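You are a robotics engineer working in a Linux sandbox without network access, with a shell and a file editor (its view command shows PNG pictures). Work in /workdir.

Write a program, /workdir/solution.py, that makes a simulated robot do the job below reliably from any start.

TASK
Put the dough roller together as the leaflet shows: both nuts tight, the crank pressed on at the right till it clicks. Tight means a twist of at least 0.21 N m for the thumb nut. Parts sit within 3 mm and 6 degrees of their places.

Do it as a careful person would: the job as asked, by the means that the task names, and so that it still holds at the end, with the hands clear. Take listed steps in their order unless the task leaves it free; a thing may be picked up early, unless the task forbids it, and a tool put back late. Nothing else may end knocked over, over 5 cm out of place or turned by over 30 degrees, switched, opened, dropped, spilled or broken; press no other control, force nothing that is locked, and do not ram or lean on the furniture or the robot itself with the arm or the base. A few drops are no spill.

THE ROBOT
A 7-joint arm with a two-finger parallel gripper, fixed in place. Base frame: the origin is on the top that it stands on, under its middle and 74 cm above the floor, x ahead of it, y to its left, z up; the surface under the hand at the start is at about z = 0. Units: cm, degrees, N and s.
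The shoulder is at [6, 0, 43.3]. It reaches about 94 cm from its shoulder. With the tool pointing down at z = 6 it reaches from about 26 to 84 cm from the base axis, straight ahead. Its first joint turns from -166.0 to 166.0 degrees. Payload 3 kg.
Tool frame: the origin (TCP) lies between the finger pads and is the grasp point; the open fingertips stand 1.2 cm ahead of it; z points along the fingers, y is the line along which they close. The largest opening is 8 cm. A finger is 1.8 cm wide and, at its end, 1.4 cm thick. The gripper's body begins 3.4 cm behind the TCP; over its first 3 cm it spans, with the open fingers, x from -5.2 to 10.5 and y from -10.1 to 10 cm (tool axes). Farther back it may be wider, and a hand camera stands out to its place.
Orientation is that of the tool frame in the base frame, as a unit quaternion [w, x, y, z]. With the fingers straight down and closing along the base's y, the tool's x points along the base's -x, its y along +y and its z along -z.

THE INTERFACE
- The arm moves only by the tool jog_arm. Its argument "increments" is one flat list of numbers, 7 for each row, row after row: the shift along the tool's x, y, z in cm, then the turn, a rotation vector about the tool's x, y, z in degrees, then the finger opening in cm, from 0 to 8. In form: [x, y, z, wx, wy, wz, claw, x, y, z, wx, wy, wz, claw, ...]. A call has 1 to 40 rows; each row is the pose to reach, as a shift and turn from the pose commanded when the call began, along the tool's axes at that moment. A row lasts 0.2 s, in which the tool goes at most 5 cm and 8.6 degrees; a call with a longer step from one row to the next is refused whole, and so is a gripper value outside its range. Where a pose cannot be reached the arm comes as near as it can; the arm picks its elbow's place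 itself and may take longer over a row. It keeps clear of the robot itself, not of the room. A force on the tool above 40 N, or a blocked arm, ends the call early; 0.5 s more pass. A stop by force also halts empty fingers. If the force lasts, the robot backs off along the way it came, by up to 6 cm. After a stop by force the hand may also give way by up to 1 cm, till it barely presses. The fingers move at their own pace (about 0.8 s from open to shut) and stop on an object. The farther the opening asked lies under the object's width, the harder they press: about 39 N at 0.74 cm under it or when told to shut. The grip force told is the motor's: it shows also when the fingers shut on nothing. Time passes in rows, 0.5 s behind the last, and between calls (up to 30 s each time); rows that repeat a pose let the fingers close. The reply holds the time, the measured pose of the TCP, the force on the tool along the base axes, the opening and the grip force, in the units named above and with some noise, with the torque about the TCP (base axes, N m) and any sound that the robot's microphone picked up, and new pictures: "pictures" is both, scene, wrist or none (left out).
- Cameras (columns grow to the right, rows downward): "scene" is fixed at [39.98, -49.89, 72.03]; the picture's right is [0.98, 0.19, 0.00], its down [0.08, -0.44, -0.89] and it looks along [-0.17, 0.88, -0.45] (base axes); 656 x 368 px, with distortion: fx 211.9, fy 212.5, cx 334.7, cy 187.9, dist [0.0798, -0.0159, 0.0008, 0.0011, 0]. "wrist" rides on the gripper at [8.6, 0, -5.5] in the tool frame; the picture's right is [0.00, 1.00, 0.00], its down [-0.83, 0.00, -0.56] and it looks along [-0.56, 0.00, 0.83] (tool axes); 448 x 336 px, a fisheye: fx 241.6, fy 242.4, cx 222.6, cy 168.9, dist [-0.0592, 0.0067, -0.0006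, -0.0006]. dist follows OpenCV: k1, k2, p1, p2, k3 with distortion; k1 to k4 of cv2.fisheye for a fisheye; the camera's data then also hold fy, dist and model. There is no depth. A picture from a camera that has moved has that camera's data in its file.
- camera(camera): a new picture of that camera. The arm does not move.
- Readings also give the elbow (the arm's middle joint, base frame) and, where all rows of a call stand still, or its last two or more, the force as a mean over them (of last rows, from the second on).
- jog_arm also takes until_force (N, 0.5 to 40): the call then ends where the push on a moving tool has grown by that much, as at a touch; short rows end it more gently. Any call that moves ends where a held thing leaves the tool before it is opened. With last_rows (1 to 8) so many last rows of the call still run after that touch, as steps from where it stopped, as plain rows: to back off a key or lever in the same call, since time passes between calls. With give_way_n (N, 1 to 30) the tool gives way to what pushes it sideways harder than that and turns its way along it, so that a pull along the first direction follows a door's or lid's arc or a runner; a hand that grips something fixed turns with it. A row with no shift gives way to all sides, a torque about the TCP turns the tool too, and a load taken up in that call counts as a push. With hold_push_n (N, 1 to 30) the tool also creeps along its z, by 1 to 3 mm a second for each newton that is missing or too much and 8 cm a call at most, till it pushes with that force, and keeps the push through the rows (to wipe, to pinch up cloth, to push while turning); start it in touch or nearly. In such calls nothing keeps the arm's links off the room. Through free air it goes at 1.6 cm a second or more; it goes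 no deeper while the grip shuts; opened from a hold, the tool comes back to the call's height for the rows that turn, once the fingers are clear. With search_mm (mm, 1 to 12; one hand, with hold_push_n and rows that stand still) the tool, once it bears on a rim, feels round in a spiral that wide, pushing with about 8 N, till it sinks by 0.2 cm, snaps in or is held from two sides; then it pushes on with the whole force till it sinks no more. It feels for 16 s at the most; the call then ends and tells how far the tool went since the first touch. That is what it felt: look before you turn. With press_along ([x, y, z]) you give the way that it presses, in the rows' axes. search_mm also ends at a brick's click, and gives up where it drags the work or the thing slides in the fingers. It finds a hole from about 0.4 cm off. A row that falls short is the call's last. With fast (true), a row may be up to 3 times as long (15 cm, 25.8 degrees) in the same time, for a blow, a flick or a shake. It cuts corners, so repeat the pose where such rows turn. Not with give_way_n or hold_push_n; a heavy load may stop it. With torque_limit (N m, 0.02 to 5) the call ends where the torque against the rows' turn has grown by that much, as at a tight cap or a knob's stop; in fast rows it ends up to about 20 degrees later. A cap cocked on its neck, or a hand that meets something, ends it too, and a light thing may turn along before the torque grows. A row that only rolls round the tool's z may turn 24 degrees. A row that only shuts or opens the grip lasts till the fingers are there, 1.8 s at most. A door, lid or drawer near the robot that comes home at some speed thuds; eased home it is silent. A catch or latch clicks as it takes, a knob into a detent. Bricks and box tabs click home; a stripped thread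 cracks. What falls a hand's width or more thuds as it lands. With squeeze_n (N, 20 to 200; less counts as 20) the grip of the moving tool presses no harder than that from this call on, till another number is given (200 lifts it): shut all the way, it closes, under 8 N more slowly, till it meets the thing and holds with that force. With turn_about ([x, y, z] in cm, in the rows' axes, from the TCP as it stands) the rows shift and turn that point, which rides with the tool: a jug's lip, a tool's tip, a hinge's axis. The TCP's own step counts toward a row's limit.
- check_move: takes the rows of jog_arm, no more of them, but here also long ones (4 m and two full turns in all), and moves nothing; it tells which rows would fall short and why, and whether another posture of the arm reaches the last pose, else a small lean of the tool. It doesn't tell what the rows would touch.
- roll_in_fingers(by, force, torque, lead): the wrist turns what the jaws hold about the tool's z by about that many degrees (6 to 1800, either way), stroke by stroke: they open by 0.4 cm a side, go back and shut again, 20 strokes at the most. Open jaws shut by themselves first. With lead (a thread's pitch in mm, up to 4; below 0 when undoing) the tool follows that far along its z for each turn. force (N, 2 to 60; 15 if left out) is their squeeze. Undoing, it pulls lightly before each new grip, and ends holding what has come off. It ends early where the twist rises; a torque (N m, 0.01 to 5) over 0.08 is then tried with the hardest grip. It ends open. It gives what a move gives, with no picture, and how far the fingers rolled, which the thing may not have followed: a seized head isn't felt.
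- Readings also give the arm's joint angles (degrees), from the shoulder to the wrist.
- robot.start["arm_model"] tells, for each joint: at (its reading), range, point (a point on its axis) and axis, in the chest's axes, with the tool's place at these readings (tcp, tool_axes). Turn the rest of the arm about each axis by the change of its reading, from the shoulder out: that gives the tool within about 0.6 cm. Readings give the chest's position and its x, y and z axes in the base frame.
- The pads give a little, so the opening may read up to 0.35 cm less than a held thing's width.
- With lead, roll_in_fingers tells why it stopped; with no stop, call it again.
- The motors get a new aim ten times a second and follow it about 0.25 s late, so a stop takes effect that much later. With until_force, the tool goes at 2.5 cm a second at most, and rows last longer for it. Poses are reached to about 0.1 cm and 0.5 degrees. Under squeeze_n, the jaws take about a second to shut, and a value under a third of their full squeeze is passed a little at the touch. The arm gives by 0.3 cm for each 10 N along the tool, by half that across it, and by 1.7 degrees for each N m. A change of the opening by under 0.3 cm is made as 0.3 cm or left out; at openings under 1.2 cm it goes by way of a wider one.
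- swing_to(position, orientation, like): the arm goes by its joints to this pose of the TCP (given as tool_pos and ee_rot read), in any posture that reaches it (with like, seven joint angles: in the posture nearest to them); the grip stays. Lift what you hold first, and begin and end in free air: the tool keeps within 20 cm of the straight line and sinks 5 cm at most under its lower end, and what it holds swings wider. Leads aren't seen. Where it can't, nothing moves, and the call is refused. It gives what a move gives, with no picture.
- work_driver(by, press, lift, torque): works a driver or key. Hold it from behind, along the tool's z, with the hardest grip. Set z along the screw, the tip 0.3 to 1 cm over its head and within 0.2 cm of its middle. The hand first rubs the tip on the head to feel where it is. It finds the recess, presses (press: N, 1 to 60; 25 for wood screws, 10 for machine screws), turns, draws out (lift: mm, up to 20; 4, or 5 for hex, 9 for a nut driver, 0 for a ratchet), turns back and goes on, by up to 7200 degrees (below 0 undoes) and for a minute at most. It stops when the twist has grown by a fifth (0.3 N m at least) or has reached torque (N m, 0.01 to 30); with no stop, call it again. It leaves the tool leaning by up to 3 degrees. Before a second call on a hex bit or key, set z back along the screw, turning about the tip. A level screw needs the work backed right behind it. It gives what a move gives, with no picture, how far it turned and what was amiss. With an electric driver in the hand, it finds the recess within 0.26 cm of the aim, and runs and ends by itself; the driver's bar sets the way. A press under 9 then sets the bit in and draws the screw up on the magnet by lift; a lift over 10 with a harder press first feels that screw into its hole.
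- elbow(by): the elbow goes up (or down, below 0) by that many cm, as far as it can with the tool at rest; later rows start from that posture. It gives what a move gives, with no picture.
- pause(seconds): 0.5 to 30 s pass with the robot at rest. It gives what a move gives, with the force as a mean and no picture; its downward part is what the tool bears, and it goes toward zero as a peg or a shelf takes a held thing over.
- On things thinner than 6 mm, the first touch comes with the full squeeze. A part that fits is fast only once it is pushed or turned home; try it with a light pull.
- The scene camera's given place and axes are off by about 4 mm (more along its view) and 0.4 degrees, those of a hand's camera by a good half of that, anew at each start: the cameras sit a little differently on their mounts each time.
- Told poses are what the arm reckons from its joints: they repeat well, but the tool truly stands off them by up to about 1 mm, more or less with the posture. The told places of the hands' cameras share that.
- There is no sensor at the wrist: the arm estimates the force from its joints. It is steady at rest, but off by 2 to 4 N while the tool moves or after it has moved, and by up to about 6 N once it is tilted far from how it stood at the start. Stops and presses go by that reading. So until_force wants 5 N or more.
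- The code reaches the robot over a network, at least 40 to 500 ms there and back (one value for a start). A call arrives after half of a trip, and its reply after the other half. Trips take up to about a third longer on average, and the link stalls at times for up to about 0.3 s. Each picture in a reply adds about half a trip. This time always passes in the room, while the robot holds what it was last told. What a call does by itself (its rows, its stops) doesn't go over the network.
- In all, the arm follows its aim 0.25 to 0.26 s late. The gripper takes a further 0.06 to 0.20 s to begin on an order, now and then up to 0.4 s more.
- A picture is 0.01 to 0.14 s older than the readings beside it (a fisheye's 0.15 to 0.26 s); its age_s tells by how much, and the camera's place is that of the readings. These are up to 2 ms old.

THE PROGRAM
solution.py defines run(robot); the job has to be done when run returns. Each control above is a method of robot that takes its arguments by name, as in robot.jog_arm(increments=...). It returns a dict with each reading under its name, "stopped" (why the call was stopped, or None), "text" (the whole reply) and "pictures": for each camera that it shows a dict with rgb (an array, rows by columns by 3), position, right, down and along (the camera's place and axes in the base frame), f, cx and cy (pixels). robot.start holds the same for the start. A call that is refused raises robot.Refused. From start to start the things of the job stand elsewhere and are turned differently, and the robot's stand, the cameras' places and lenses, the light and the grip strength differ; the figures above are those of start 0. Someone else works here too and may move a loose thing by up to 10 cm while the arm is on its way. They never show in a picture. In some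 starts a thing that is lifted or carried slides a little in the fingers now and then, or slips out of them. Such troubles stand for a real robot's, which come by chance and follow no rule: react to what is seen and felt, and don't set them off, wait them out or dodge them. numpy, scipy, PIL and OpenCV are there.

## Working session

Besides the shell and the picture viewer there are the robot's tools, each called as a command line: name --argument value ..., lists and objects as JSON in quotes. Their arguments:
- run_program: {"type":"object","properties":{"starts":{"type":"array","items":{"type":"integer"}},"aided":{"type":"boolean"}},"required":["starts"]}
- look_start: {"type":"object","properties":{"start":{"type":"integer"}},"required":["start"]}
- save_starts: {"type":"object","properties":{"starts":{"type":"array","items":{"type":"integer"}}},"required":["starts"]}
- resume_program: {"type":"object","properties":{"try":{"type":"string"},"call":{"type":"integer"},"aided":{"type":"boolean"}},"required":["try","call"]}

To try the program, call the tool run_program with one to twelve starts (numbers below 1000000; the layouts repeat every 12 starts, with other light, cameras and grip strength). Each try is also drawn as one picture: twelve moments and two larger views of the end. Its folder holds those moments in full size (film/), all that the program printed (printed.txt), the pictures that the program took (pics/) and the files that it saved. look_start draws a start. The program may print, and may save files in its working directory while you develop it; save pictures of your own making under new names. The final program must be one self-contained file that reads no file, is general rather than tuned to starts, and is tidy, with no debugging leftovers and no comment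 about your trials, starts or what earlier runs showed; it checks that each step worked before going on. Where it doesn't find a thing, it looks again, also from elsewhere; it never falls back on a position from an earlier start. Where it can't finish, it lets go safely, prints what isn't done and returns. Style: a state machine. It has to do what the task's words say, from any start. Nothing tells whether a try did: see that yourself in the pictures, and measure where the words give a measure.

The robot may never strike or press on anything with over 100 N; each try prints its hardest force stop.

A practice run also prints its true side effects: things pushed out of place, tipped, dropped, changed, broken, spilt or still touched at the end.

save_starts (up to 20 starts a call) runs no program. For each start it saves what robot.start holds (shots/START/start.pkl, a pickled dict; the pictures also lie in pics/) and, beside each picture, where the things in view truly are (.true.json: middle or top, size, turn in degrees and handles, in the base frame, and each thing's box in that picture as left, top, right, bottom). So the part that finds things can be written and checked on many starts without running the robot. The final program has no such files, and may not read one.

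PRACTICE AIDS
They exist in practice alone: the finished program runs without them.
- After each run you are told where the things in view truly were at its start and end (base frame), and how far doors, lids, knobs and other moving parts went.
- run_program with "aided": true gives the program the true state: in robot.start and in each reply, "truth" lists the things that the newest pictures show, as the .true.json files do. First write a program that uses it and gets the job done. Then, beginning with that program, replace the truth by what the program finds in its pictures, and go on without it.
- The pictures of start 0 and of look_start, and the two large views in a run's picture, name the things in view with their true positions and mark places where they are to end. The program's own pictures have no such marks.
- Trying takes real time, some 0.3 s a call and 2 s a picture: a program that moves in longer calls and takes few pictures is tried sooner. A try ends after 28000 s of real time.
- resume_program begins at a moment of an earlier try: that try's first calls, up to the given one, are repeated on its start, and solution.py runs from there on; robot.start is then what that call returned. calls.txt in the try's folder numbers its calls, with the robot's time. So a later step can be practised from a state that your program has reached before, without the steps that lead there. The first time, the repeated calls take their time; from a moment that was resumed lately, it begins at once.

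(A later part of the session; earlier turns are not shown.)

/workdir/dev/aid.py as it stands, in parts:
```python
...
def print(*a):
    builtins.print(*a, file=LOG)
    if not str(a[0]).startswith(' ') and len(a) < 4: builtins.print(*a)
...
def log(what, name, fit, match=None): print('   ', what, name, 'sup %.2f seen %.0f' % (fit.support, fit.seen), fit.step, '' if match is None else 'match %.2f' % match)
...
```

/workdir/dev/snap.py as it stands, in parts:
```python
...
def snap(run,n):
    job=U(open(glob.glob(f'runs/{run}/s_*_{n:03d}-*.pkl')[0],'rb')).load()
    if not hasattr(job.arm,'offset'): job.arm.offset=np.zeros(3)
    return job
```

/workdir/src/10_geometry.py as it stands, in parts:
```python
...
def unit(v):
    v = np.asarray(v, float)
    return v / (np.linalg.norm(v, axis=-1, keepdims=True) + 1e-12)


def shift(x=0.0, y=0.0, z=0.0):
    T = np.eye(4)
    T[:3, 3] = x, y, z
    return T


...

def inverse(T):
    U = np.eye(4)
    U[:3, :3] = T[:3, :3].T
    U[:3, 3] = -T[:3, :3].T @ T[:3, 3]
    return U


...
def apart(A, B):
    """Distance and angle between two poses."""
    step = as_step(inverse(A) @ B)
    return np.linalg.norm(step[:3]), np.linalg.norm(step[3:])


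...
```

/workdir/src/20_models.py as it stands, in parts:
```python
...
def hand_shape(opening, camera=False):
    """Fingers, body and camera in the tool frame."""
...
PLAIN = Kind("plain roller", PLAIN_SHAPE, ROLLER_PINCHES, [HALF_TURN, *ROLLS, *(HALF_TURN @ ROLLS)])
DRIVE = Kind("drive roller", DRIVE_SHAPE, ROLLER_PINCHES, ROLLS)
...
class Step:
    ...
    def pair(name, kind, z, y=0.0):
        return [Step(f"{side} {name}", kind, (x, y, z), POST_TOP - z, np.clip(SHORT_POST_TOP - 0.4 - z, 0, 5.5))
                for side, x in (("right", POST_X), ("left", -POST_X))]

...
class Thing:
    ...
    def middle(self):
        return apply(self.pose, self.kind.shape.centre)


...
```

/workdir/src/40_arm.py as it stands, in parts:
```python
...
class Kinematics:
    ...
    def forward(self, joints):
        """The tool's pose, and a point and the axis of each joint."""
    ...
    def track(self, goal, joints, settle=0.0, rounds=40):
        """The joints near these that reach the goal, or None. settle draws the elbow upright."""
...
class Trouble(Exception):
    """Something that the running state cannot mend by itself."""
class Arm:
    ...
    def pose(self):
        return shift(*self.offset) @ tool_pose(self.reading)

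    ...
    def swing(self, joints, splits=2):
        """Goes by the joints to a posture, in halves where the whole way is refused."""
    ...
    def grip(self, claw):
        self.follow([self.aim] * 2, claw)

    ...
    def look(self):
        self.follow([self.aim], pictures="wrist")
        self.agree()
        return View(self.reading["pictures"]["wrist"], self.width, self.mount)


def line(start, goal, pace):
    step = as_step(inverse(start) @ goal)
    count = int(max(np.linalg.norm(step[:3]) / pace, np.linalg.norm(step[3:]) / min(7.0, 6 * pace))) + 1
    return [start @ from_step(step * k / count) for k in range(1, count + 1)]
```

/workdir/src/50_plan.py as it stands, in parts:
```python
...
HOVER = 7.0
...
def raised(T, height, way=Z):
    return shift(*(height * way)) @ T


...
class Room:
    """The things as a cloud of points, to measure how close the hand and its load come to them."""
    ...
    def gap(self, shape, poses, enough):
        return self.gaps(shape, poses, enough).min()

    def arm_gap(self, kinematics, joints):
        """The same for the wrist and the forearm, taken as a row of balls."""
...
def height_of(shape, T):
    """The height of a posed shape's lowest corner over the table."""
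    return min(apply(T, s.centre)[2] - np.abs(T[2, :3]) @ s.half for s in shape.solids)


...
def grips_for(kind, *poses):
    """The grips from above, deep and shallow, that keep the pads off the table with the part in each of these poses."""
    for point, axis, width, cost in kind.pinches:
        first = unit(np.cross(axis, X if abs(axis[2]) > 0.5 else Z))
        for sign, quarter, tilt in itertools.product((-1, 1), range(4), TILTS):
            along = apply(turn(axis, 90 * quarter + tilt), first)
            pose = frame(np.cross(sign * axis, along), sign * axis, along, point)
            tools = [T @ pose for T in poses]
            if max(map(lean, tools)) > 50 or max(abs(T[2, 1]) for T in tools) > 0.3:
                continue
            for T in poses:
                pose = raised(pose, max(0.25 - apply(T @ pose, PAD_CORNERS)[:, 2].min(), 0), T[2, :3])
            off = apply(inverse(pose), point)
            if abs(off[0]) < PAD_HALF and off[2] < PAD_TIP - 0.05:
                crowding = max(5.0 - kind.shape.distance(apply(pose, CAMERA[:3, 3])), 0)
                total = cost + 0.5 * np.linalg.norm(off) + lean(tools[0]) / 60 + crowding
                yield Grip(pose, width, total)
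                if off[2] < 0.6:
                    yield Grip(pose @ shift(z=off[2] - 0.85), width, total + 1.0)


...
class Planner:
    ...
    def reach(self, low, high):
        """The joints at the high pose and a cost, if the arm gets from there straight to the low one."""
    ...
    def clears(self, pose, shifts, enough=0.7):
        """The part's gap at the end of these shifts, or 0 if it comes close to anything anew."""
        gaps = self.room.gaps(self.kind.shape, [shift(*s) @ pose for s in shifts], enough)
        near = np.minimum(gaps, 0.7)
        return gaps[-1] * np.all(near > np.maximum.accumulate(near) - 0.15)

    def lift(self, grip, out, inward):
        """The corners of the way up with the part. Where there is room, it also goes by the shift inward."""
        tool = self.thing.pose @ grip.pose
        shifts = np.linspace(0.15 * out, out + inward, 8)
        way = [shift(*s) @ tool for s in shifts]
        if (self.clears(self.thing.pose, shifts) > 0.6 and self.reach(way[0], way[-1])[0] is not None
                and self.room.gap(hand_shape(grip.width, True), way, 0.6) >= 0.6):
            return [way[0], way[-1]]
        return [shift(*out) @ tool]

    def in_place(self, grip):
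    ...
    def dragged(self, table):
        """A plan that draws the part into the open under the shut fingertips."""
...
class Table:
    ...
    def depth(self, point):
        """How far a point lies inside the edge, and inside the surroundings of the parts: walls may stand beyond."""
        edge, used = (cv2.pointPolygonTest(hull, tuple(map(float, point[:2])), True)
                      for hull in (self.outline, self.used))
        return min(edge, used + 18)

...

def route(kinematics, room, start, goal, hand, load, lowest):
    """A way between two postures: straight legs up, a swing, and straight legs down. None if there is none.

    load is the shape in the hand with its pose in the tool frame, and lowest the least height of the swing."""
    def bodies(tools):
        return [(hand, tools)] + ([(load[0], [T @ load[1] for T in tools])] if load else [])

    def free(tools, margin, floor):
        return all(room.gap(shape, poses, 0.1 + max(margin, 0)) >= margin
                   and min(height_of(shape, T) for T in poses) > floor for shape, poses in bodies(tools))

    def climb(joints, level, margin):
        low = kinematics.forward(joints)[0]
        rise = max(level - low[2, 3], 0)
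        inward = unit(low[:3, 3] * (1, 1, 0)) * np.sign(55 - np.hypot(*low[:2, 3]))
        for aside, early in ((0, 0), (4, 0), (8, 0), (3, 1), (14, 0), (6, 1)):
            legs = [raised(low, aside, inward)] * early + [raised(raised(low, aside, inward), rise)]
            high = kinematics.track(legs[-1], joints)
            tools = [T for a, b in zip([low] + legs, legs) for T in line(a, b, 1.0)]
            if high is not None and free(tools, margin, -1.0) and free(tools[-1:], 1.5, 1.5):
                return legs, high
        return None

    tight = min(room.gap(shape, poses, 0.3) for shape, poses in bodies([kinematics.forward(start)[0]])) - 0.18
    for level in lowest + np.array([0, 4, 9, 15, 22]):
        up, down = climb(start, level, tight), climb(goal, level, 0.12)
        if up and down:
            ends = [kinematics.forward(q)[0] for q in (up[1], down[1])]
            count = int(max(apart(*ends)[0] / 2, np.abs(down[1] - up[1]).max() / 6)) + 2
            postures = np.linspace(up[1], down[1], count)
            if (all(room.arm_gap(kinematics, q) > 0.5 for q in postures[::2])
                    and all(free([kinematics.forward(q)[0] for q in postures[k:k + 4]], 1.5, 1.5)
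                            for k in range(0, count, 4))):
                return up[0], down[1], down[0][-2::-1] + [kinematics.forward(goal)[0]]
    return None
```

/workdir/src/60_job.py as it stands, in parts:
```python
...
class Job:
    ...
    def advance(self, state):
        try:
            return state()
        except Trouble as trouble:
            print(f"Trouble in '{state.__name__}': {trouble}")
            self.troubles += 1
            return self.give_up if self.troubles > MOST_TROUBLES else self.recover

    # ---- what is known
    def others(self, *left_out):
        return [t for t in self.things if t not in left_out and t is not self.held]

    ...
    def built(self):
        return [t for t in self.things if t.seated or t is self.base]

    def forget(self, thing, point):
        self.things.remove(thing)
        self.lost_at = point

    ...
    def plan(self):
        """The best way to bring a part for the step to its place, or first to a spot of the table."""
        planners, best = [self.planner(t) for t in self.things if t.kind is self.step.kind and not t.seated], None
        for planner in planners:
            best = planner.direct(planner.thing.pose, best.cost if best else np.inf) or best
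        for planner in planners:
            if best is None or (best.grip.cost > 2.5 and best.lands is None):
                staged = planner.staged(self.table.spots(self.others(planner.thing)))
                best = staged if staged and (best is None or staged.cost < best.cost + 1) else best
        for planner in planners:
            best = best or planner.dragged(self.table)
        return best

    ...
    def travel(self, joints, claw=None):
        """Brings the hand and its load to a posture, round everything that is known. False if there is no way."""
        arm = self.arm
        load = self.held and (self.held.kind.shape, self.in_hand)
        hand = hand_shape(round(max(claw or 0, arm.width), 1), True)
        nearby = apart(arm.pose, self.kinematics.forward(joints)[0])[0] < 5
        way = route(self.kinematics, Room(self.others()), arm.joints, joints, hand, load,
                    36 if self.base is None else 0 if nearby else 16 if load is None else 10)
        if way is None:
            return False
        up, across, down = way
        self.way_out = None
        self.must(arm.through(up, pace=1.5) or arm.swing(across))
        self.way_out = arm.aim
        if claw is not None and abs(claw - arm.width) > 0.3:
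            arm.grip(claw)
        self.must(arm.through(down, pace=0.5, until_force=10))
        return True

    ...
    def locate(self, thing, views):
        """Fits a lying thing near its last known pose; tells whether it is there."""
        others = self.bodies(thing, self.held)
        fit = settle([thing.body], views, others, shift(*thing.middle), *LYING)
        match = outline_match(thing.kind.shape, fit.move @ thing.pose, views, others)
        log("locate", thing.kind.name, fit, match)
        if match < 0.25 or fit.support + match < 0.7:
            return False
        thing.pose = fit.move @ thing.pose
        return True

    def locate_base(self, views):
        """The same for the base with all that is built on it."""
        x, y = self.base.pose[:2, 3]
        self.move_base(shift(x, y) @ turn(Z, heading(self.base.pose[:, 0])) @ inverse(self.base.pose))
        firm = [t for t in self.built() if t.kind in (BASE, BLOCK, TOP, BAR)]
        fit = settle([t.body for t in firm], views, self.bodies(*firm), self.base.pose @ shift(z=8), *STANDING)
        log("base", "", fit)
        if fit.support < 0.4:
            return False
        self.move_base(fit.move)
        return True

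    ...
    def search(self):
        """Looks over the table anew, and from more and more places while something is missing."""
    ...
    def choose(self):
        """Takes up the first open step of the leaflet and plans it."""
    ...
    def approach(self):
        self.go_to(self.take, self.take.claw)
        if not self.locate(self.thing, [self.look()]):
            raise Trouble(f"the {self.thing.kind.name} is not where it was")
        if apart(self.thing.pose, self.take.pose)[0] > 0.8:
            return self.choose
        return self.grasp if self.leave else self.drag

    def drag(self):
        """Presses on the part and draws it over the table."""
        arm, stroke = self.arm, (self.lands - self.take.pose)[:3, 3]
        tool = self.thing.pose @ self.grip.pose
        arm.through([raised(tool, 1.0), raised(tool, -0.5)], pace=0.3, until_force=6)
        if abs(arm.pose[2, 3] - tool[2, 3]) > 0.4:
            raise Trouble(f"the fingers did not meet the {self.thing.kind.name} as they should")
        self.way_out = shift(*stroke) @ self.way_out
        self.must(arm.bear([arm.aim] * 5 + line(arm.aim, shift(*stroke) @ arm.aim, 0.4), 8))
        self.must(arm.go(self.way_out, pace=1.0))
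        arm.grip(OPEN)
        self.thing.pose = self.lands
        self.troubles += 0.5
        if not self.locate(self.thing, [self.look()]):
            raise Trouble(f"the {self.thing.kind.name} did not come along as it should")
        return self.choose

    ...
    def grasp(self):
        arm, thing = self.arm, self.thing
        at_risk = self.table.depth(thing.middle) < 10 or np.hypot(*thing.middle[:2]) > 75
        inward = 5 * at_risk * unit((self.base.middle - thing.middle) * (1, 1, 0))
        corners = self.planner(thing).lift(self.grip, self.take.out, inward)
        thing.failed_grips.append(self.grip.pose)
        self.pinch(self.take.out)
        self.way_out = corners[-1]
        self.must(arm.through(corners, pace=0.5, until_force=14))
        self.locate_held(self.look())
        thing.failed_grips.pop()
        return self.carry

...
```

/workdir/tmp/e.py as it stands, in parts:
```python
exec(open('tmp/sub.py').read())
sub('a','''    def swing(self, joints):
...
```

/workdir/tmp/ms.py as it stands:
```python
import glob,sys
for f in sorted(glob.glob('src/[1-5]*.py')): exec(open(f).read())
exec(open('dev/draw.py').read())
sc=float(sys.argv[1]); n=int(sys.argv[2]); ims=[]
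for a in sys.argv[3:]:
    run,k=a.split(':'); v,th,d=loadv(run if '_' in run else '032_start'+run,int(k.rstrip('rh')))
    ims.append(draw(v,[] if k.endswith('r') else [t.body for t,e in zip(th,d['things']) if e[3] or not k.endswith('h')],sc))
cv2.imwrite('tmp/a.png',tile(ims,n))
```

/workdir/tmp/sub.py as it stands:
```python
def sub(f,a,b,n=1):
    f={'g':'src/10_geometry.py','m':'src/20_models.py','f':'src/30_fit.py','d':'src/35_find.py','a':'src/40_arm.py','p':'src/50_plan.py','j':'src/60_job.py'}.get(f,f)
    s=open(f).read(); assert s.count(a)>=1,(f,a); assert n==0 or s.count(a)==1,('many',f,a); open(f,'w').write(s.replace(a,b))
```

```bash
cd /workdir && grep -n "thud" runs/037_start25/moves.txt | head -3 | cut -c1-200; n=$(grep -n "left the tool" runs/037_start25/moves.txt | head -1 | cut -d: -f1); sed -n "$((n-6)),$((n+2))p" runs/037_start25/moves.txt | cut -c1-190; grep -n -B3 -A40 "left the tool" runs/037_start25/log.txt | grep -v locate | head -30 | cut -c1-150; grep -n -A12 "found dough shelf 1.52" runs/037_start28/log.txt | cut -c1-150; grep -n -B2 "not where it was" runs/037_start28/log.txt | head -8 | cut -c1-150
```

```text
123:123 t=259.8 swing_to {} [ 37.37 -37.66  16.76] F [-0.2  2.6  0.4] T [-0.41 -0.01  0.21] w 0.0 24.6 thud the held thing left the tool; the commanded pose is now the measured one
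117 t=244.3 jog_arm {'pictures': 'wrist'} [ 44.5  -62.62   9.78] F [-0.8 -1.2  2.4] T [0.08 0.01 0.24] w 3.58 0.0  
118 t=248.8 jog_arm {'until_force': 8} [ 44.62 -62.59   2.73] F [-0.4 -2.1 -0.6] T [0.19 0.06 0.18] w 3.58 0.0  
119 t=250.2 jog_arm {} [ 44.61 -62.57   2.84] F [-0.8 -2.8  1.9] T [ 0.13 -0.04  0.11] w 1.76 32.2  
120 t=253.8 jog_arm {'until_force': 14} [ 44.66 -62.54   9.74] F [-1.2 -3.4 -3.1] T [ 0.29  0.03 -0.12] w 1.76 31.6  
121 t=254.7 jog_arm {'pictures': 'wrist'} [ 44.65 -62.55   9.72] F [-1.2 -3.4 -3.1] T [ 0.3   0.02 -0.11] w 1.76 32.2  
122 t=256.1 jog_arm {} [ 44.79 -62.47  14.02] F [ 1.3 -2.1  0.3] T [ 0.31  0.15 -0.03] w 1.76 31.8  
123 t=259.8 swing_to {} [ 37.37 -37.66  16.76] F [-0.2  2.6  0.4] T [-0.41 -0.01  0.21] w 0.0 24.6 thud the held thing left the tool; the commanded pose is now the measured one
124 t=261.2 jog_arm {} [ 37.39 -37.67  16.76] F [0.1 2.4 0.5] T [-0.34  0.02  0.22] w 2.8 0.1  
125 t=263.2 jog_arm {'until_force': 15} [ 37.42 -37.6   19.77] F [ 0.3  0.2 -1.2] T [-0.13  0.    0.16] w 2.8 0.0  
135-    held bearing block sup 0.91 seen 119 [ 0.05  0.02 -0.05 -0.03  0.17  0.15] match 0.88
136-    moved [ 0.05  0.02 -0.05 -0.03  0.17  0.15]
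137-    heard thud
138:Trouble in 'carry': the held thing left the tool; the commanded pose is now the measured one
139-    look 30 t=269
140-    look 31 t=272
141-    look 32 t=275
142-    look 33 t=278
143-    base  sup 0.82 seen 1676 [-0.02 -0.04  0.05  0.   -0.01 -0.03] 
158-    look 34 t=286
159-    look 35 t=291
160-    look 36 t=297
161-    look 37 t=305
162-    look 38 t=315
163-    base  sup 0.73 seen 5158 [ 0.04  0.03  0.04  0.01 -0.04 -0.04] 
178-    look 39 t=326
120:    found dough shelf 1.52 [ 22.61 -47.9    2.15] yaw -20 [0.   0.97 0.24]
121-rear shelf fin r64 w 0.54 [-6.11  0.    6.05] lean 0 cam+0 short 0.0 cost 0.3 0.5 0.5
122-    look 29 t=318
123-    locate dough shelf sup 0.41 seen 168 [ 0.43 -0.33  0.   -0.   -0.    0.02] match 0.34
124-    width 0.0 0.54 23.4
125-Trouble in 'grasp': the fingers did not shut on the dough shelf as they should
126-    look 30 t=336
127-    look 31 t=340
128-    look 32 t=345
129-    look 33 t=349
130-    base  sup 0.81 seen 1906 [ 0.01  0.03 -0.08  0.01 -0.01  0.03] 
131-    locate leaflet sup 0.67 seen 330 [ 0.02  0.01  0.   -0.    0.    0.05] match 0.79
132-    locate bearing block sup 0.91 seen 163 [ 0.05  0.01 -0.   -0.   -0.   -0.09] match 0.80
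145-    look 34 t=362
146-    locate dough shelf sup 0.30 seen 172 [ 0.19 -0.05  0.   -0.    0.    0.17] match 0.32
147:Trouble in 'approach': the dough shelf is not where it was
--
167-    look 39 t=397
168-    locate dough shelf sup 0.32 seen 171 [ 0.12  0.03  0.   -0.   -0.    0.29] match 0.31
169:Trouble in 'approach': the dough shelf is not where it was
--
```

```bash
cd /workdir && python tmp/ms.py 1.6 2 037_start28:29 037_start28:34 037_start25:34r 037_start25:35r
```

```text
(no output)
```

View /workdir/tmp/a.png

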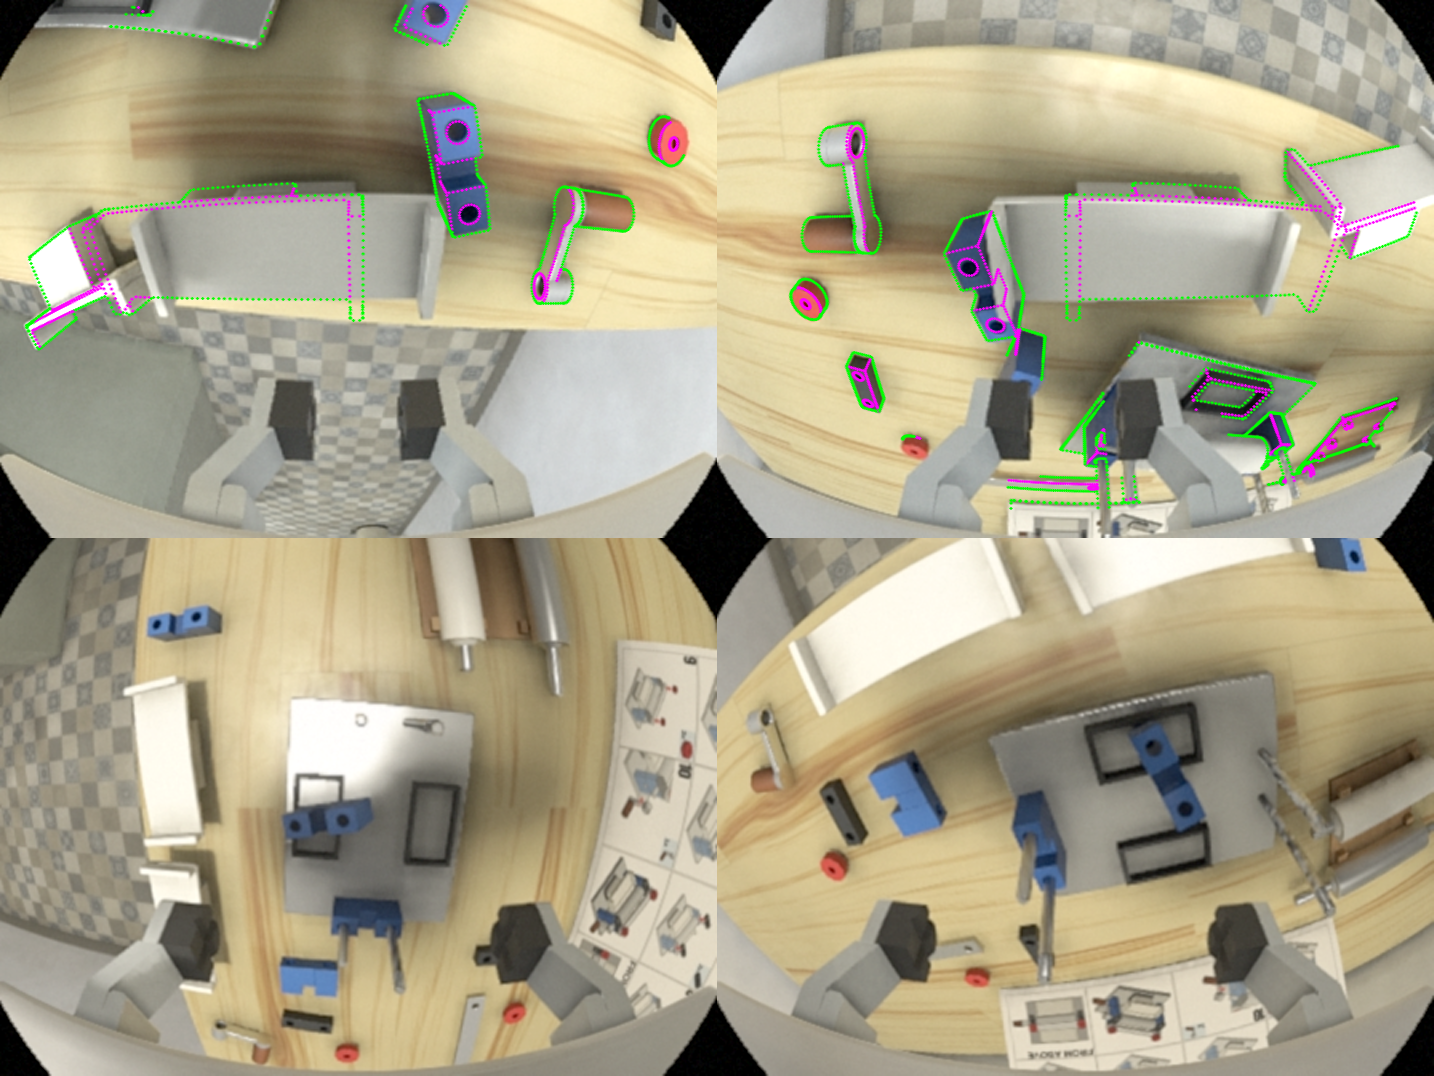

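```bash
cd /workdir && ls runs/037_start25/ | grep "s_25[0-9]"; cat > tmp/sw.py <<'E'
exec(open('dev/snap.py').read())
import re
n=int(re.search(r'_(\d+)-carry',glob.glob('runs/037_start25/s_254*carry*')[0]).group(1))
job=snap('037_start25',n); arm=job.arm
load=(job.held.kind.shape,job.in_hand)
up,across,down=route(job.kinematics,Room(job.others()),arm.joints,job.leave.joints,hand_shape(1.8,True),load,10)
q0=job.kinematics.track(up[-1],arm.joints)
P=np.array([job.kinematics.forward(q)[0][:3,3] for q in np.linspace(q0,across,400)])
d=np.linalg.norm(P-arm.offset-[37.37,-37.66,16.76],axis=1); print(P[0],P[-1],d.argmin()/400,d.min(),P[d.argmin()])
E
python tmp/sw.py; grep -h "left the tool" runs/03*/moves.txt | cut -c1-140; grep -c "not where it was" runs/032*/log.txt | tr '\n' ' '
```

```text
s_254.7_027-carry.pkl
s_259.8_028-recover.pkl
[ 44.7  -62.51  14.  ] [ 36.42 -36.31  16.74] 0.9475 0.10320371291098267 [ 37.33 -37.64  16.64]
163 t=373.0 swing_to {} [29.83  6.68 16.19] F [ 1.8 -0.9 -0.3] T [-0.32 -0.04 -0.18] w 0.0 0.1 thud the held thing left the tool; the comman
428 t=1426.8 jog_arm {} [ 43.98 -68.2   16.15] F [2.7 0.8 1.4] T [-0.27  0.41 -0.28] w 0.0 23.7 thud stopped in row 5: the held thing left t
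137 t=363.5 jog_arm {'until_force': 14} [ 24.39 -47.02  13.16] F [-0.1  0.2  0.1] T [-0.04 -0.07  0.03] w 0.0 27.7  stopped in row 15: the h
123 t=259.8 swing_to {} [ 37.37 -37.66  16.76] F [-0.2  2.6  0.4] T [-0.41 -0.01  0.21] w 0.0 24.6 thud the held thing left the tool; the co
runs/032_start12/log.txt:0 runs/032_start13/log.txt:0 runs/032_start14/log.txt:0 runs/032_start15/log.txt:0 runs/032_start16/log.txt:0 runs/032_start17/log.txt:0 runs/032_start18/log.txt:0 runs/032_start19/log.txt:0 runs/032_start20/log.txt:0 runs/032_start21/log.txt:0 runs/032_start22/log.txt:0 runs/032_start23/log.txt:1 
```

```bash
cd /workdir && python - <<'E'
import glob,re,collections,numpy as np
S=collections.defaultdict(list)
for f in sorted(glob.glob('runs/03[2-7]*/log.txt')):
    L=open(f).read().split('\n')
    for i,l in enumerate(L):
        if re.match(r'\S.* (fin|STG) ',l) and i+3<len(L):
            for j in range(i+1,i+4):
                m=re.match(r'    locate (.*) sup (\S+) seen (\S+) \[(.*)\] match (\S+)',L[j])
                if m:
                    S[m[1]].append((float(m[2]),float(m[5]),np.linalg.norm([float(x) for x in m[4].split()[:2]]),'T' if 'Trouble' in L[j+1]+L[j+2] else '',f[5:16])); break
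for k,v in S.items():
    v.sort(key=lambda e:e[0]+e[1]); print(k,len(v),' | '.join('%.2f %.2f %.1f%s'%e[:4] for e in v[:12]))
E
```

```text
bearing block 66 0.52 0.45 0.3 | 0.56 0.48 0.2 | 0.65 0.47 0.2 | 0.53 0.69 0.2 | 0.58 0.69 0.1 | 0.61 0.67 0.2 | 0.59 0.71 0.1 | 0.70 0.60 0.1 | 0.54 0.79 0.1 | 0.85 0.50 0.1 | 0.84 0.52 0.1 | 0.90 0.52 0.1
plain roller 23 0.70 0.50 0.1 | 0.70 0.55 0.1 | 0.69 0.58 0.1 | 0.60 0.67 0.1 | 0.66 0.65 0.1 | 0.66 0.65 0.1 | 0.70 0.63 0.1 | 0.72 0.63 0.1 | 0.73 0.64 0.2 | 0.76 0.62 0.1 | 0.69 0.71 0.1 | 0.76 0.66 0.2
dough shelf 40 0.11 0.06 0.9T | 0.28 0.28 0.1T | 0.30 0.29 0.1T | 0.29 0.31 0.2T | 0.30 0.30 0.1T | 0.32 0.29 0.2T | 0.30 0.32 0.2T | 0.32 0.31 0.1T | 0.41 0.34 0.5T | 0.64 0.25 0.1 | 0.68 0.27 0.1 | 0.65 0.31 0.0
drive roller 11 0.51 0.35 0.1 | 0.53 0.35 0.2 | 0.58 0.37 0.1 | 0.55 0.40 0.1 | 0.62 0.34 0.2 | 0.58 0.40 0.1 | 0.60 0.38 0.1 | 0.60 0.43 0.1 | 0.58 0.47 0.2 | 0.64 0.41 0.1 | 0.62 0.52 0.3
top block 21 0.67 0.56 0.3 | 0.80 0.55 0.1 | 0.81 0.64 0.1 | 0.89 0.60 0.1 | 0.88 0.64 0.1 | 0.87 0.68 0.1 | 0.89 0.68 0.1 | 0.85 0.74 0.0 | 0.89 0.71 0.1 | 0.86 0.74 0.1 | 0.88 0.73 0.1 | 0.89 0.73 0.1
tie bar 20 0.80 0.71 0.3T | 0.68 0.92 0.1T | 0.87 0.73 0.1 | 0.83 0.78 0.0 | 0.69 0.93 0.0T | 0.76 0.87 0.1T | 0.71 0.92 0.1 | 0.70 0.93 0.2 | 0.88 0.76 0.1 | 0.74 0.92 0.1T | 0.87 0.79 0.1 | 0.86 0.83 0.2
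thumb nut 18 0.86 0.69 0.1 | 0.82 0.73 0.1 | 0.83 0.74 0.1 | 0.80 0.77 0.1 | 0.87 0.71 0.1 | 0.82 0.77 0.2 | 0.85 0.75 0.0 | 0.86 0.74 0.0 | 0.83 0.78 0.1 | 0.84 0.78 0.1 | 0.86 0.77 0.1 | 0.89 0.75 0.1
crank 11 0.54 0.46 0.1 | 0.61 0.43 0.2 | 0.63 0.43 0.1 | 0.54 0.52 0.1 | 0.61 0.47 0.1 | 0.56 0.52 0.2 | 0.64 0.45 0.1 | 0.63 0.49 0.2 | 0.59 0.54 0.1 | 0.64 0.52 0.0 | 0.70 0.51 0.1
```

```bash
cd /workdir && python - <<'E'
exec(open('tmp/sub.py').read())
sub('g','''def inverse(T):
    U = np.eye(4)
    U[:3, :3] = T[:3, :3].T
    U[:3, 3] = -T[:3, :3].T @ T[:3, 3]
    return U
''','''def inverse(T):
    return np.linalg.inv(T)
''')
sub('j','''        except Trouble as trouble:
            print(f"Trouble in '{state.__name__}': {trouble}")
''','''        except (Trouble, ValueError, IndexError) as trouble:
            print(f"Trouble in '{state.__name__}': {trouble}")
''')
sub('j','''        if match < 0.25 or fit.support + match < 0.7:
''','''        if match < 0.18 or fit.support < 0.42 or fit.support + match < 0.72:
''')
sub('j','''        if not self.locate(self.thing, [self.look()]):
            raise Trouble(f"the {self.thing.kind.name} is not where it was")
''','''        self.confirm("is not where it was")
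''')
sub('j','''        self.troubles += 0.5
        if not self.locate(self.thing, [self.look()]):
            raise Trouble(f"the {self.thing.kind.name} did not come along as it should")
''','''        self.troubles += 1
        self.confirm("did not come along as it should")
''')
sub('j','''        if not self.locate(self.thing, [self.look()]):
            raise Trouble(f"the {self.thing.kind.name} does not lie as it was laid")
''','''        self.confirm("does not lie as it was laid")
''')
sub('j','''    def locate_base(self, views):''','''    def confirm(self, complaint):
        """Looks at the part that is being worked on, and forgets it if it is not there."""
        if not self.locate(self.thing, [self.look()]):
            self.forget(self.thing, self.thing.middle)
            raise Trouble(f"the {self.thing.kind.name} {complaint}")

    def locate_base(self, views):''')
# low carrying
sub('p','''        """The corners of the way up with the part. Where there is room, it also goes by the shift inward."""
        tool = self.thing.pose @ grip.pose
        shifts = np.linspace(0.15 * out, out + inward, 8)
        way = [shift(*s) @ tool for s in shifts]
        if (self.clears(self.thing.pose, shifts) > 0.6 and self.reach(way[0], way[-1])[0] is not None
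                and self.room.gap(hand_shape(grip.width, True), way, 0.6) >= 0.6):
            return [way[0], way[-1]]
        return [shift(*out) @ tool]
''','''        """The corners of the way up with the part: no higher than needed, and by the shift inward if there is room."""
        tool, rises = self.thing.pose @ grip.pose, (0.35, 0.65, 1.0) if out[2] == HOVER else (1.0,)
        for aside, rise in itertools.product((inward, 0.5 * inward, 0.0), rises):
            shifts = np.linspace(0.15 * out, rise * out + aside, 8)
            way = [shift(*s) @ tool for s in shifts]
            if (self.clears(self.thing.pose, shifts) > 0.6 and self.reach(way[0], way[-1])[0] is not None
                    and self.room.gap(hand_shape(grip.width, True), way, 0.6) >= 0.6):
                return [way[0], way[-1]]
        return [shift(*out) @ tool]
''')
sub('p','''    for level in lowest + np.array([0, 4, 9, 15, 22]):''','''    for level in lowest + np.array([0, 4, 7, 10, 13, 17, 22, 30]):''')
sub('j','''                    36 if self.base is None else 0 if nearby else 16 if load is None else 10)''','''                    36 if self.base is None else 2 if nearby or load else 16)''')
sub('j','''        inward = 5 * at_risk * unit(''','''        inward = 6 * at_risk * unit(''')
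sub('p','''            if max(map(lean, tools)) > 50 or max(abs(T[2, 1]) for T in tools) > 0.3:''','''            if max(map(lean, tools)) > 50 or any(abs(T[2, 1]) > 0.3 for T in tools[1:]):''')
sub('j','''        planners, best = [self.planner(t) for t in self.things if t.kind is self.step.kind and not t.seated], None
        for planner in planners:
''','''        parts, built = [t for t in self.things if t.kind is self.step.kind and not t.seated], Room(self.built())
        in_the_way = [t for t in parts if built.gap(t.kind.shape, [t.pose], 0.5) < 0.5]
        return self.plan_for(in_the_way) or self.plan_for([t for t in parts if t not in in_the_way])

    def plan_for(self, parts):
        planners, best = [self.planner(t) for t in parts], None
        for planner in planners:
''')
sub('j','''        for planner in planners:
            best = best or planner.dragged(self.table)''','''        for planner in planners if self.step.kind not in (PLAIN, DRIVE) else ():
            best = best or planner.dragged(self.table)''')
E
grep -n "aside, early" -A8 src/50_plan.py; sed -n 1,60p tmp/mc.py
```

```text
360:        for aside, early in ((0, 0), (4, 0), (8, 0), (3, 1), (14, 0), (6, 1)):
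361-            legs = [raised(low, aside, inward)] * early + [raised(raised(low, aside, inward), rise)]
362-            high = kinematics.track(legs[-1], joints)
363-            tools = [T for a, b in zip([low] + legs, legs) for T in line(a, b, 1.0)]
364-            if high is not None and free(tools, margin, -1.0) and free(tools[-1:], 1.5, 1.5):
365-                return legs, high
366-        return None
367-
368-    tight = min(room.gap(shape, poses, 0.3) for shape, poses in bodies([kinematics.forward(start)[0]])) - 0.18
# Monte Carlo of the planner on fallen parts
exec(open('dev/snap.py').read())
import random
def load(s,n):
    job=snap(f'032_start{s}',n); j3=snap(f'032_start{s}',3)
    vs=[tint(loadv(f'032_start{s}',k,job.arm.mount)[0],job.hue) for k in range(2,6)]
    job.table=Table(vs,j3.things,j3.base.middle)
    new=leaflet_steps()
    for a,b in zip(new,job.steps): a.done,a.part=b.done,b.part
    job.steps=new; job.jams=0
    return job
def trial(seed,verbose=False,kinds=None):
    rng=np.random.default_rng(seed)
    while 1:
        s=int(rng.choice([13,15,17,21,22,23,16,14,19]))
        fs=sorted(glob.glob(f'runs/032_start{s}/s_*-choose.pkl')); n=int(fs[rng.integers(len(fs))].split('_')[-1][:3])
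        job=snap(f'032_start{s}',n)
        st=next((x for x in job.steps if not x.done),None)
        if st is None or st.part or job.troubles or (kinds and st.kind.name not in kinds): continue
        break
    job=load(s,n); job.step=st=next(x for x in job.steps if not x.done)
    c=[t for t in job.things if t.kind is st.kind and not t.seated]
    t=c[rng.integers(len(c))]
    for o in c:
        if o is not t: o.seated=True
    W={BLOCK:[2,6,1,1],TOP:[4,4,0.3],NUT:[4,4,1],SHELF:[3,5,1],BAR:[1,0.03],CRANK:[3,3,1],PLAIN:[0,1,0],DRIVE:[0,1]}[t.kind][:len(t.kind.rests)]
    room=Room(job.others(t))
    for k in range(500):
        r=rng.choice(len(W),p=np.array(W)/sum(W))
        rest=t.kind.rests[r]; rest=shift(*apply(rest,t.kind.shape.centre)*(-1,-1,0))@rest
        T=shift(*(t.middle[:2]+rng.normal(0,3+k/30,2)))@turn(Z,rng.uniform(0,360))@rest
        if room.gap(t.kind.shape,[T],0.2)>0.05 and job.table.depth(T[:3,3])>2: break
    t.pose=T; hops=[]; t0=time.time(); r0=np.hypot(*(t.middle-job.kinematics.shoulder)[:2])
    if verbose: return job,t
    for hop in range(7):
        p=job.plan()
        if p is None: hops.append('NONE'); break
        q=job.arm.joints
        r1=route(job.kinematics,Room(job.others()),q,p.take.joints,hand_shape(max(p.take.claw,3),True),None,16)
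        r2=p.leave is None or route(job.kinematics,Room(job.others(t)),p.take.joints,p.leave.joints,hand_shape(p.grip.width,True),(t.kind.shape,inverse(p.grip.pose)),10)
        hops.append(('fin' if p.lands is None else 'stg%.0f'%t.kind.askew(p.lands) if p.leave else 'drag')+('' if r1 else '!in')+('' if r2 else '!out'))
        if p.lands is None: break
        t.pose=p.lands
    print(seed,s,n,t.kind.name,'rest',r,'askew %.0f r%.0f'%(t.kind.askew(T),r0),' '.join(hops),'t%.0f'%(time.time()-t0),flush=True)
if __name__=='__main__':
    for seed in range(int(sys.argv[1]),int(sys.argv[2])): trial(seed,kinds=sys.argv[3:])
```

```bash
cd /workdir && python - <<'E'
exec(open('tmp/sub.py').read())
s=open('src/50_plan.py').read()
i=s.index('def route(')
s=s[:i]+'''def route(kinematics, room, start, goal, hand, load, lowest):
    """The lowest way between two postures: straight legs up, a swing, and straight legs down. None if there is none.

    load is the shape in the hand with its pose in the tool frame, and lowest the least height of the swing."""
    def bodies(tools):
        return [(hand, tools)] + ([(load[0], [T @ load[1] for T in tools])] if load else [])

    def free(tools, margin, floor):
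        return all(room.gap(shape, poses, 0.1 + max(margin, 0)) >= margin
                   and min(height_of(shape, T) for T in poses) > floor for shape, poses in bodies(tools))

    @functools.lru_cache(None)
    def climb(at_goal, rise):
        joints = goal if at_goal else start
        low = kinematics.forward(joints)[0]
        margin = 0.12 if at_goal else min(room.gap(shape, poses, 0.3) for shape, poses in bodies([low])) - 0.18
        inward = unit(low[:3, 3] * (1, 1, 0)) * np.sign(55 - np.hypot(*low[:2, 3]))
        for aside, early in ((0, 0), (4, 0), (8, 0), (3, 1), (14, 0), (6, 1)):
            moved = raised(low, aside, inward)
            legs = [moved] * early + [raised(moved, max(lowest - low[2, 3], 0) + rise)]
            high = kinematics.track(legs[-1], joints)
            if high is not None and free(legs[-1:], 1.5, 1.5):
                if free([T for a, b in zip([low] + legs, legs) for T in line(a, b, 1.0)], margin, -1.0):
                    return legs, high
        return None

    for rises in sorted(itertools.product((0, 1.5, 4, 7, 11, 16, 23), repeat=2), key=lambda r: 2 * r[0] + r[1]):
        up = climb(False, rises[0])
        down = up and climb(True, rises[1])
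        if down:
            ends = [kinematics.forward(q)[0] for q in (up[1], down[1])]
            count = int(max(apart(*ends)[0] / 1.5, np.abs(down[1] - up[1]).max() / 5)) + 2
            postures = np.linspace(up[1], down[1], count)
            if (all(free([kinematics.forward(q)[0] for q in postures[k:k + 4]], 1.5, 1.5) for k in range(0, count, 4))
                    and all(room.arm_gap(kinematics, q) > 0.5 for q in postures[::2])):
                return up[0], down[1], down[0][-2::-1] + [kinematics.forward(goal)[0]]
    return None
'''
open('src/50_plan.py','w').write(s)
sub('j','2 if nearby or load else 16','0 if nearby or load else 16')
E
cat > tmp/rt.py <<'E'
exec(open('tmp/mc.py').read().split("def trial")[0])
for s in map(int,sys.argv[1:]):
  for f in sorted(glob.glob(f'runs/032_start{s}/s_*-choose.pkl'),key=lambda f:f.split('_')[-1]):
    n=int(f.split('_')[-1][:3]); job=load(s,n)
    job.step=st=next((x for x in job.steps if not x.done),None)
    if st is None or st.part: continue
    p=job.plan()
    if not p or not p.leave: print('none'); continue
    t=p.thing; K=job.kinematics
    risk=job.table.depth(t.middle)<10 or np.hypot(*t.middle[:2])>75
    c=job.planner(t).lift(p.grip,p.take.out,6*risk*unit((job.base.middle-t.middle)*(1,1,0)))
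    q=K.track(c[-1],p.take.joints); t0=time.time()
    r=route(K,Room(job.others(t)),q,p.leave.joints,hand_shape(p.grip.width,True),(t.kind.shape,inverse(p.grip.pose)),0)
    T=t.pose@p.grip.pose
    print(s,st.name[:22].ljust(22),'depth %.0f'%job.table.depth(t.middle),'lift',(c[-1]-T)[:3,3].round(1), r and ((r[0][-1]-c[-1])[:3,3].round(1),(K.forward(r[1])[0]-r[2][-1])[:3,3].round(1)),'%.1fs'%(time.time()-t0))
E
python tmp/rt.py 13 17 | sed 's/array//g'
```

```text
13 right lower bearing bl depth 20 lift [0.  0.  2.4] (([-0.,  0.,  0.]), ([-0. ,  0. ,  1.5])) 0.0s
13 left lower bearing blo depth 14 lift [0.  0.  2.4] (([-0.,  0.,  0.]), ([-0.,  0.,  4.])) 0.0s
13 plain roller           depth 20 lift [0.  0.  2.4] (([-0.,  0., 11.]), ([-0.,  0., 11.])) 0.1s
13 rear shelf             depth 6 lift [5.3 2.7 2.4] (([0., 0., 4.]), ([-0.,  0., 11.])) 0.0s
13 front shelf            depth 5 lift [1.7 5.8 2.4] (([-0.,  0., -0.]), ([-0.,  0.,  7.])) 0.0s
13 right upper bearing bl depth 18 lift [0.  0.  2.4] (([-0.,  0.,  7.]), ([-0.,  0.,  7.])) 0.1s
13 left upper bearing blo depth 6 lift [-0.6  6.   2.4] (([-0.,  0., -0.]), ([-0.,  0.,  7.])) 0.0s
13 drive roller           depth 18 lift [0.  0.  2.4] (([-0. , -0. ,  1.5]), ([-0.,  0., 16.])) 0.1s
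13 right top block        depth 21 lift [0.  0.  2.4] (([-0.,  0.,  4.]), ([-0.,  0.,  7.])) 0.0s
13 left top block         depth 15 lift [-2.9  5.3  7. ] (([-0. ,  0. ,  1.5]), ([-0.,  0.,  7.])) 0.0s
13 tie bar                depth 18 lift [-5.5  2.3  2.4] (([-0.,  0.,  0.]), ([-0.,  0., 16.])) 0.1s
13 right thumb nut        depth 18 lift [-5.9  1.   2.4] (([-0.,  0.,  0.]), ([-0.,  0.,  4.])) 0.0s
13 left thumb nut         depth 18 lift [-3.8  4.6  2.4] (([-0. ,  0. ,  1.5]), ([-0.,  0., 11.])) 0.1s
13 crank                  depth 6 lift [-1.7  5.8  2.4] (([-0.,  0.,  0.]), ([0., 0., 0.])) 0.0s
13 crank                  depth 7 lift [2.  2.2 4.5] (([0., 0., 4.]), ([-0.,  0., 11.])) 0.1s
17 right lower bearing bl depth 21 lift [-5.9  0.9  7. ] (([-0.,  0.,  4.]), ([-0., -0.,  4.])) 0.0s
17 left lower bearing blo depth 19 lift [0.  0.  2.4] (([-0., -0.,  0.]), ([ 4. , -0.2, -0. ])) 0.0s
17 plain roller           depth 18 lift [ 2.6 -0.4  6.5] (([3.9, 0.8, 7. ]), ([-0.,  0.,  4.])) 0.1s
17 plain roller           depth 15 lift [0.  0.  2.4] (([-0.,  0.,  0.]), ([-0.,  0., 16.])) 0.1s
17 rear shelf             depth 5 lift [-3.3  5.   2.4] (([-0.,  0., 11.]), ([-7.9, -1.5,  4. ])) 0.1s
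17 front shelf            depth 7 lift [3.  5.2 2.4] (([ 7.9, -1.5,  0. ]), ([-0., -0.,  7.])) 0.0s
17 right upper bearing bl depth 17 lift [0.  0.  2.4] (([-0.,  0.,  7.]), ([-0., -0.,  7.])) 0.1s
17 left upper bearing blo depth 14 lift [0.  0.  2.4] (([-0.,  0.,  0.]), ([-0., -0.,  4.])) 0.0s
17 drive roller           depth 18 lift [0.  0.  2.4] (([ 0. , -0. ,  1.5]), ([-0., -0.,  7.])) 0.0s
17 right top block        depth 25 lift [0.  0.  2.4] (([-0., -0.,  0.]), ([-0., -0.,  4.])) 0.0s
17 left top block         depth 22 lift [-5.9 -0.9  7. ] (([-0., -0.,  0.]), ([-0., -0.,  7.])) 0.0s
17 left top block         depth 7 lift [-1.8  5.7  4.6] (([-0.,  0.,  4.]), ([ 4., -0., -0.])) 0.0s
17 tie bar                depth 18 lift [-5.5 -2.3  2.4] (([-0. , -0. ,  1.5]), ([13.9,  1.4, -0. ])) 0.0s
17 right thumb nut        depth 16 lift [-5.8  1.6  2.4] (([-0., -0.,  0.]), ([-0. , -0. ,  1.5])) 0.0s
17 left thumb nut         depth 12 lift [-6.   0.5  2.4] (([-0.,  0.,  0.]), ([-0. , -0. ,  1.5])) 0.0s
17 crank                  depth 7 lift [-5.3  2.8  2.4] (([-0.,  0.,  0.]), ([0., 0., 0.])) 0.0s
17 crank                  depth 7 lift [-1.7  5.8  7. ] (([-0. ,  0. ,  1.5]), ([-0., -0., 11.])) 0.1s
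```

```bash
cd /workdir && python - <<'E'
s=open('src/50_plan.py').read()
i=s.index('    @functools.lru_cache(None)\n    def climb')
s=s[:i]+'''    def climbs(joints, margin):
        low = kinematics.forward(joints)[0]
        inward = unit(low[:3, 3] * (1, 1, 0)) * np.sign(55 - np.hypot(*low[:2, 3]))
        for rise in (0, 1.5, 4, 7, 11, 16, 23):
            for aside, early in ((0, 0), (4, 0), (8, 0), (3, 1), (14, 0), (6, 1)):
                moved = raised(low, aside, inward)
                legs = [moved] * early + [raised(moved, max(lowest - low[2, 3], 0) + rise)]
                high = kinematics.track(legs[-1], joints) if free(legs[-1:], 1.5, 1.5) else None
                if high is not None and free([T for a, b in zip([low] + legs, legs) for T in line(a, b, 1.0)],
                                             margin, -1.0):
                    yield rise + rise ** 2 / 10 + 15 * (aside > 0) + aside, legs, high
                    break

    tight = min(room.gap(shape, poses, 0.3) for shape, poses in bodies([kinematics.forward(start)[0]])) - 0.18
    pairs = itertools.product(climbs(start, tight), climbs(goal, 0.12))
    for (_, up, first), (_, down, last) in sorted(pairs, key=lambda pair: 1.2 * pair[0][0] + pair[1][0]):
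        count = int(max(apart(up[-1], down[-1])[0] / 1.5, np.abs(last - first).max() / 5)) + 2
        postures = np.linspace(first, last, count)
        if (all(free([kinematics.forward(q)[0] for q in postures[k:k + 4]], 1.5, 1.5) for k in range(0, count, 4))
                and all(room.arm_gap(kinematics, q) > 0.5 for q in postures[::2])):
            return up, last, down[-2::-1] + [kinematics.forward(goal)[0]]
    return None
'''
open('src/50_plan.py','w').write(s)
E
sed -i 's/%.1fs/%.2fs/' tmp/rt.py; python tmp/rt.py 13 17 21| sed 's/array//g'
```

```text
13 right lower bearing bl depth 20 lift [0.  0.  2.4] (([-0.,  0.,  0.]), ([-0. ,  0. ,  1.5])) 0.03s
13 left lower bearing blo depth 14 lift [0.  0.  2.4] (([-0.,  0.,  0.]), ([-0.,  0.,  4.])) 0.04s
13 plain roller           depth 20 lift [0.  0.  2.4] (([-0.,  0., 11.]), ([-0.,  0., 11.])) 0.06s
13 rear shelf             depth 6 lift [5.3 2.7 2.4] (([0., 0., 7.]), ([-0.,  0.,  7.])) 0.05s
13 front shelf            depth 5 lift [1.7 5.8 2.4] (([-0.,  0., -0.]), ([-0.,  0.,  7.])) 0.04s
13 right upper bearing bl depth 18 lift [0.  0.  2.4] (([-0.,  0.,  7.]), ([-0.,  0.,  7.])) 0.05s
13 left upper bearing blo depth 6 lift [-0.6  6.   2.4] (([-0.,  0., -0.]), ([-0.,  0.,  7.])) 0.04s
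13 drive roller           depth 18 lift [0.  0.  2.4] (([-0., -0.,  7.]), ([-0.,  0.,  7.])) 0.05s
13 right top block        depth 21 lift [0.  0.  2.4] (([-0.,  0.,  7.]), ([-0. ,  0. ,  1.5])) 0.04s
13 left top block         depth 15 lift [-2.9  5.3  7. ] (([-0.,  0.,  4.]), ([-0.,  0.,  4.])) 0.05s
13 tie bar                depth 18 lift [-5.5  2.3  2.4] (([-0.,  0.,  7.]), ([-0.,  0., 11.])) 0.09s
13 right thumb nut        depth 18 lift [-5.9  1.   2.4] (([-0.,  0.,  0.]), ([-0.,  0.,  4.])) 0.04s
13 left thumb nut         depth 18 lift [-3.8  4.6  2.4] (([-0. ,  0. ,  1.5]), ([-0.,  0., 11.])) 0.09s
13 crank                  depth 6 lift [-1.7  5.8  2.4] (([-0.,  0.,  0.]), ([0., 0., 0.])) 0.04s
13 crank                  depth 7 lift [2.  2.2 4.5] (([0., 0., 7.]), ([-0.,  0.,  7.])) 0.08s
17 right lower bearing bl depth 21 lift [-5.9  0.9  7. ] (([-0.,  0.,  4.]), ([-0., -0.,  4.])) 0.03s
17 left lower bearing blo depth 19 lift [0.  0.  2.4] (([-0., -0.,  0.]), ([-0. ,  0. ,  1.5])) 0.03s
17 plain roller           depth 18 lift [ 2.6 -0.4  6.5] (([ 0., -0.,  4.]), ([-0.,  0., 11.])) 0.08s
17 plain roller           depth 15 lift [0.  0.  2.4] (([-0.,  0.,  4.]), ([-0., -0., 11.])) 0.07s
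17 rear shelf             depth 5 lift [-3.3  5.   2.4] (([-0.,  0., 11.]), ([-0., -0., 11.])) 0.10s
17 front shelf            depth 7 lift [3.  5.2 2.4] (([-0. , -0. ,  1.5]), ([-0., -0.,  7.])) 0.04s
17 right upper bearing bl depth 17 lift [0.  0.  2.4] (([-0.,  0.,  7.]), ([-0., -0.,  7.])) 0.06s
17 left upper bearing blo depth 14 lift [0.  0.  2.4] (([-0.,  0.,  0.]), ([-0., -0.,  4.])) 0.04s
17 drive roller           depth 18 lift [0.  0.  2.4] (([ 0. , -0. ,  1.5]), ([-0., -0.,  7.])) 0.05s
17 right top block        depth 25 lift [0.  0.  2.4] (([-0., -0.,  0.]), ([-0., -0.,  4.])) 0.04s
17 left top block         depth 22 lift [-5.9 -0.9  7. ] (([-0. , -0. ,  1.5]), ([-0., -0.,  4.])) 0.03s
17 left top block         depth 7 lift [-1.8  5.7  4.6] (([-0.,  0.,  4.]), ([-0.,  0.,  4.])) 0.05s
17 tie bar                depth 18 lift [-5.5 -2.3  2.4] (([-0., -0., -0.]), ([-0., -0.,  7.])) 0.05s
17 right thumb nut        depth 16 lift [-5.8  1.6  2.4] (([-0., -0.,  0.]), ([-0. , -0. ,  1.5])) 0.03s
17 left thumb nut         depth 12 lift [-6.   0.5  2.4] (([-0.,  0.,  0.]), ([-0. , -0. ,  1.5])) 0.03s
17 crank                  depth 7 lift [-5.3  2.8  2.4] (([-0.,  0.,  0.]), ([0., 0., 0.])) 0.03s
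17 crank                  depth 7 lift [-1.7  5.8  7. ] (([-0. ,  0. ,  1.5]), ([-0., -0., 11.])) 0.09s
21 right lower bearing bl depth 20 lift [0.  0.  2.4] (([-0. , -0. ,  1.5]), ([-0. , -0. ,  1.5])) 0.04s
21 left lower bearing blo depth 20 lift [0.  0.  2.4] (([-0. , -0. ,  1.5]), ([-0., -0.,  4.])) 0.04s
21 plain roller           depth 4 lift [5.4 5.6 4.9] (([-0., -0.,  7.]), ([-0., -0., 11.])) 0.06s
21 rear shelf             depth 7 lift [-1.5  5.8  2.4] (([ 0. , -0. ,  1.5]), ([-0., -0., 11.])) 0.05s
21 front shelf            depth 8 lift [-6.   0.   2.4] (([-0., -0., -0.]), ([-0., -0.,  4.])) 0.03s
21 right upper bearing bl depth 11 lift [0.  0.  2.4] (([-0., -0.,  7.]), ([-0., -0.,  7.])) 0.05s
21 left upper bearing blo depth 16 lift [0.  0.  2.4] (([-0., -0.,  7.]), ([-0., -0.,  4.])) 0.05s
21 drive roller           depth -0 lift [0. 0. 7.] (([-0., -0.,  0.]), ([-0., -0.,  7.])) 0.04s
21 right top block        depth 24 lift [0.  0.  2.4] (([-0., -0.,  0.]), ([-0., -0.,  4.])) 0.05s
21 left top block         depth 26 lift [-3.6 -4.8  4.6] (([-0. , -0. ,  1.5]), ([-0., -0.,  4.])) 0.04s
21 tie bar                depth 18 lift [-2.7 -5.4  2.4] (([-0., -0.,  0.]), ([-0., -0.,  7.])) 0.06s
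21 right thumb nut        depth 21 lift [-4.8 -3.7  2.4] (([-0., -0.,  0.]), ([-0. , -0. ,  1.5])) 0.03s
21 left thumb nut         depth 18 lift [-4.8 -3.6  4.6] (([-0., -0.,  0.]), ([-0. , -0. ,  1.5])) 0.03s
21 crank                  depth 7 lift [-5.8 -1.5  2.4] (([-0., -0.,  0.]), ([-0., -0.,  4.])) 0.07s
```

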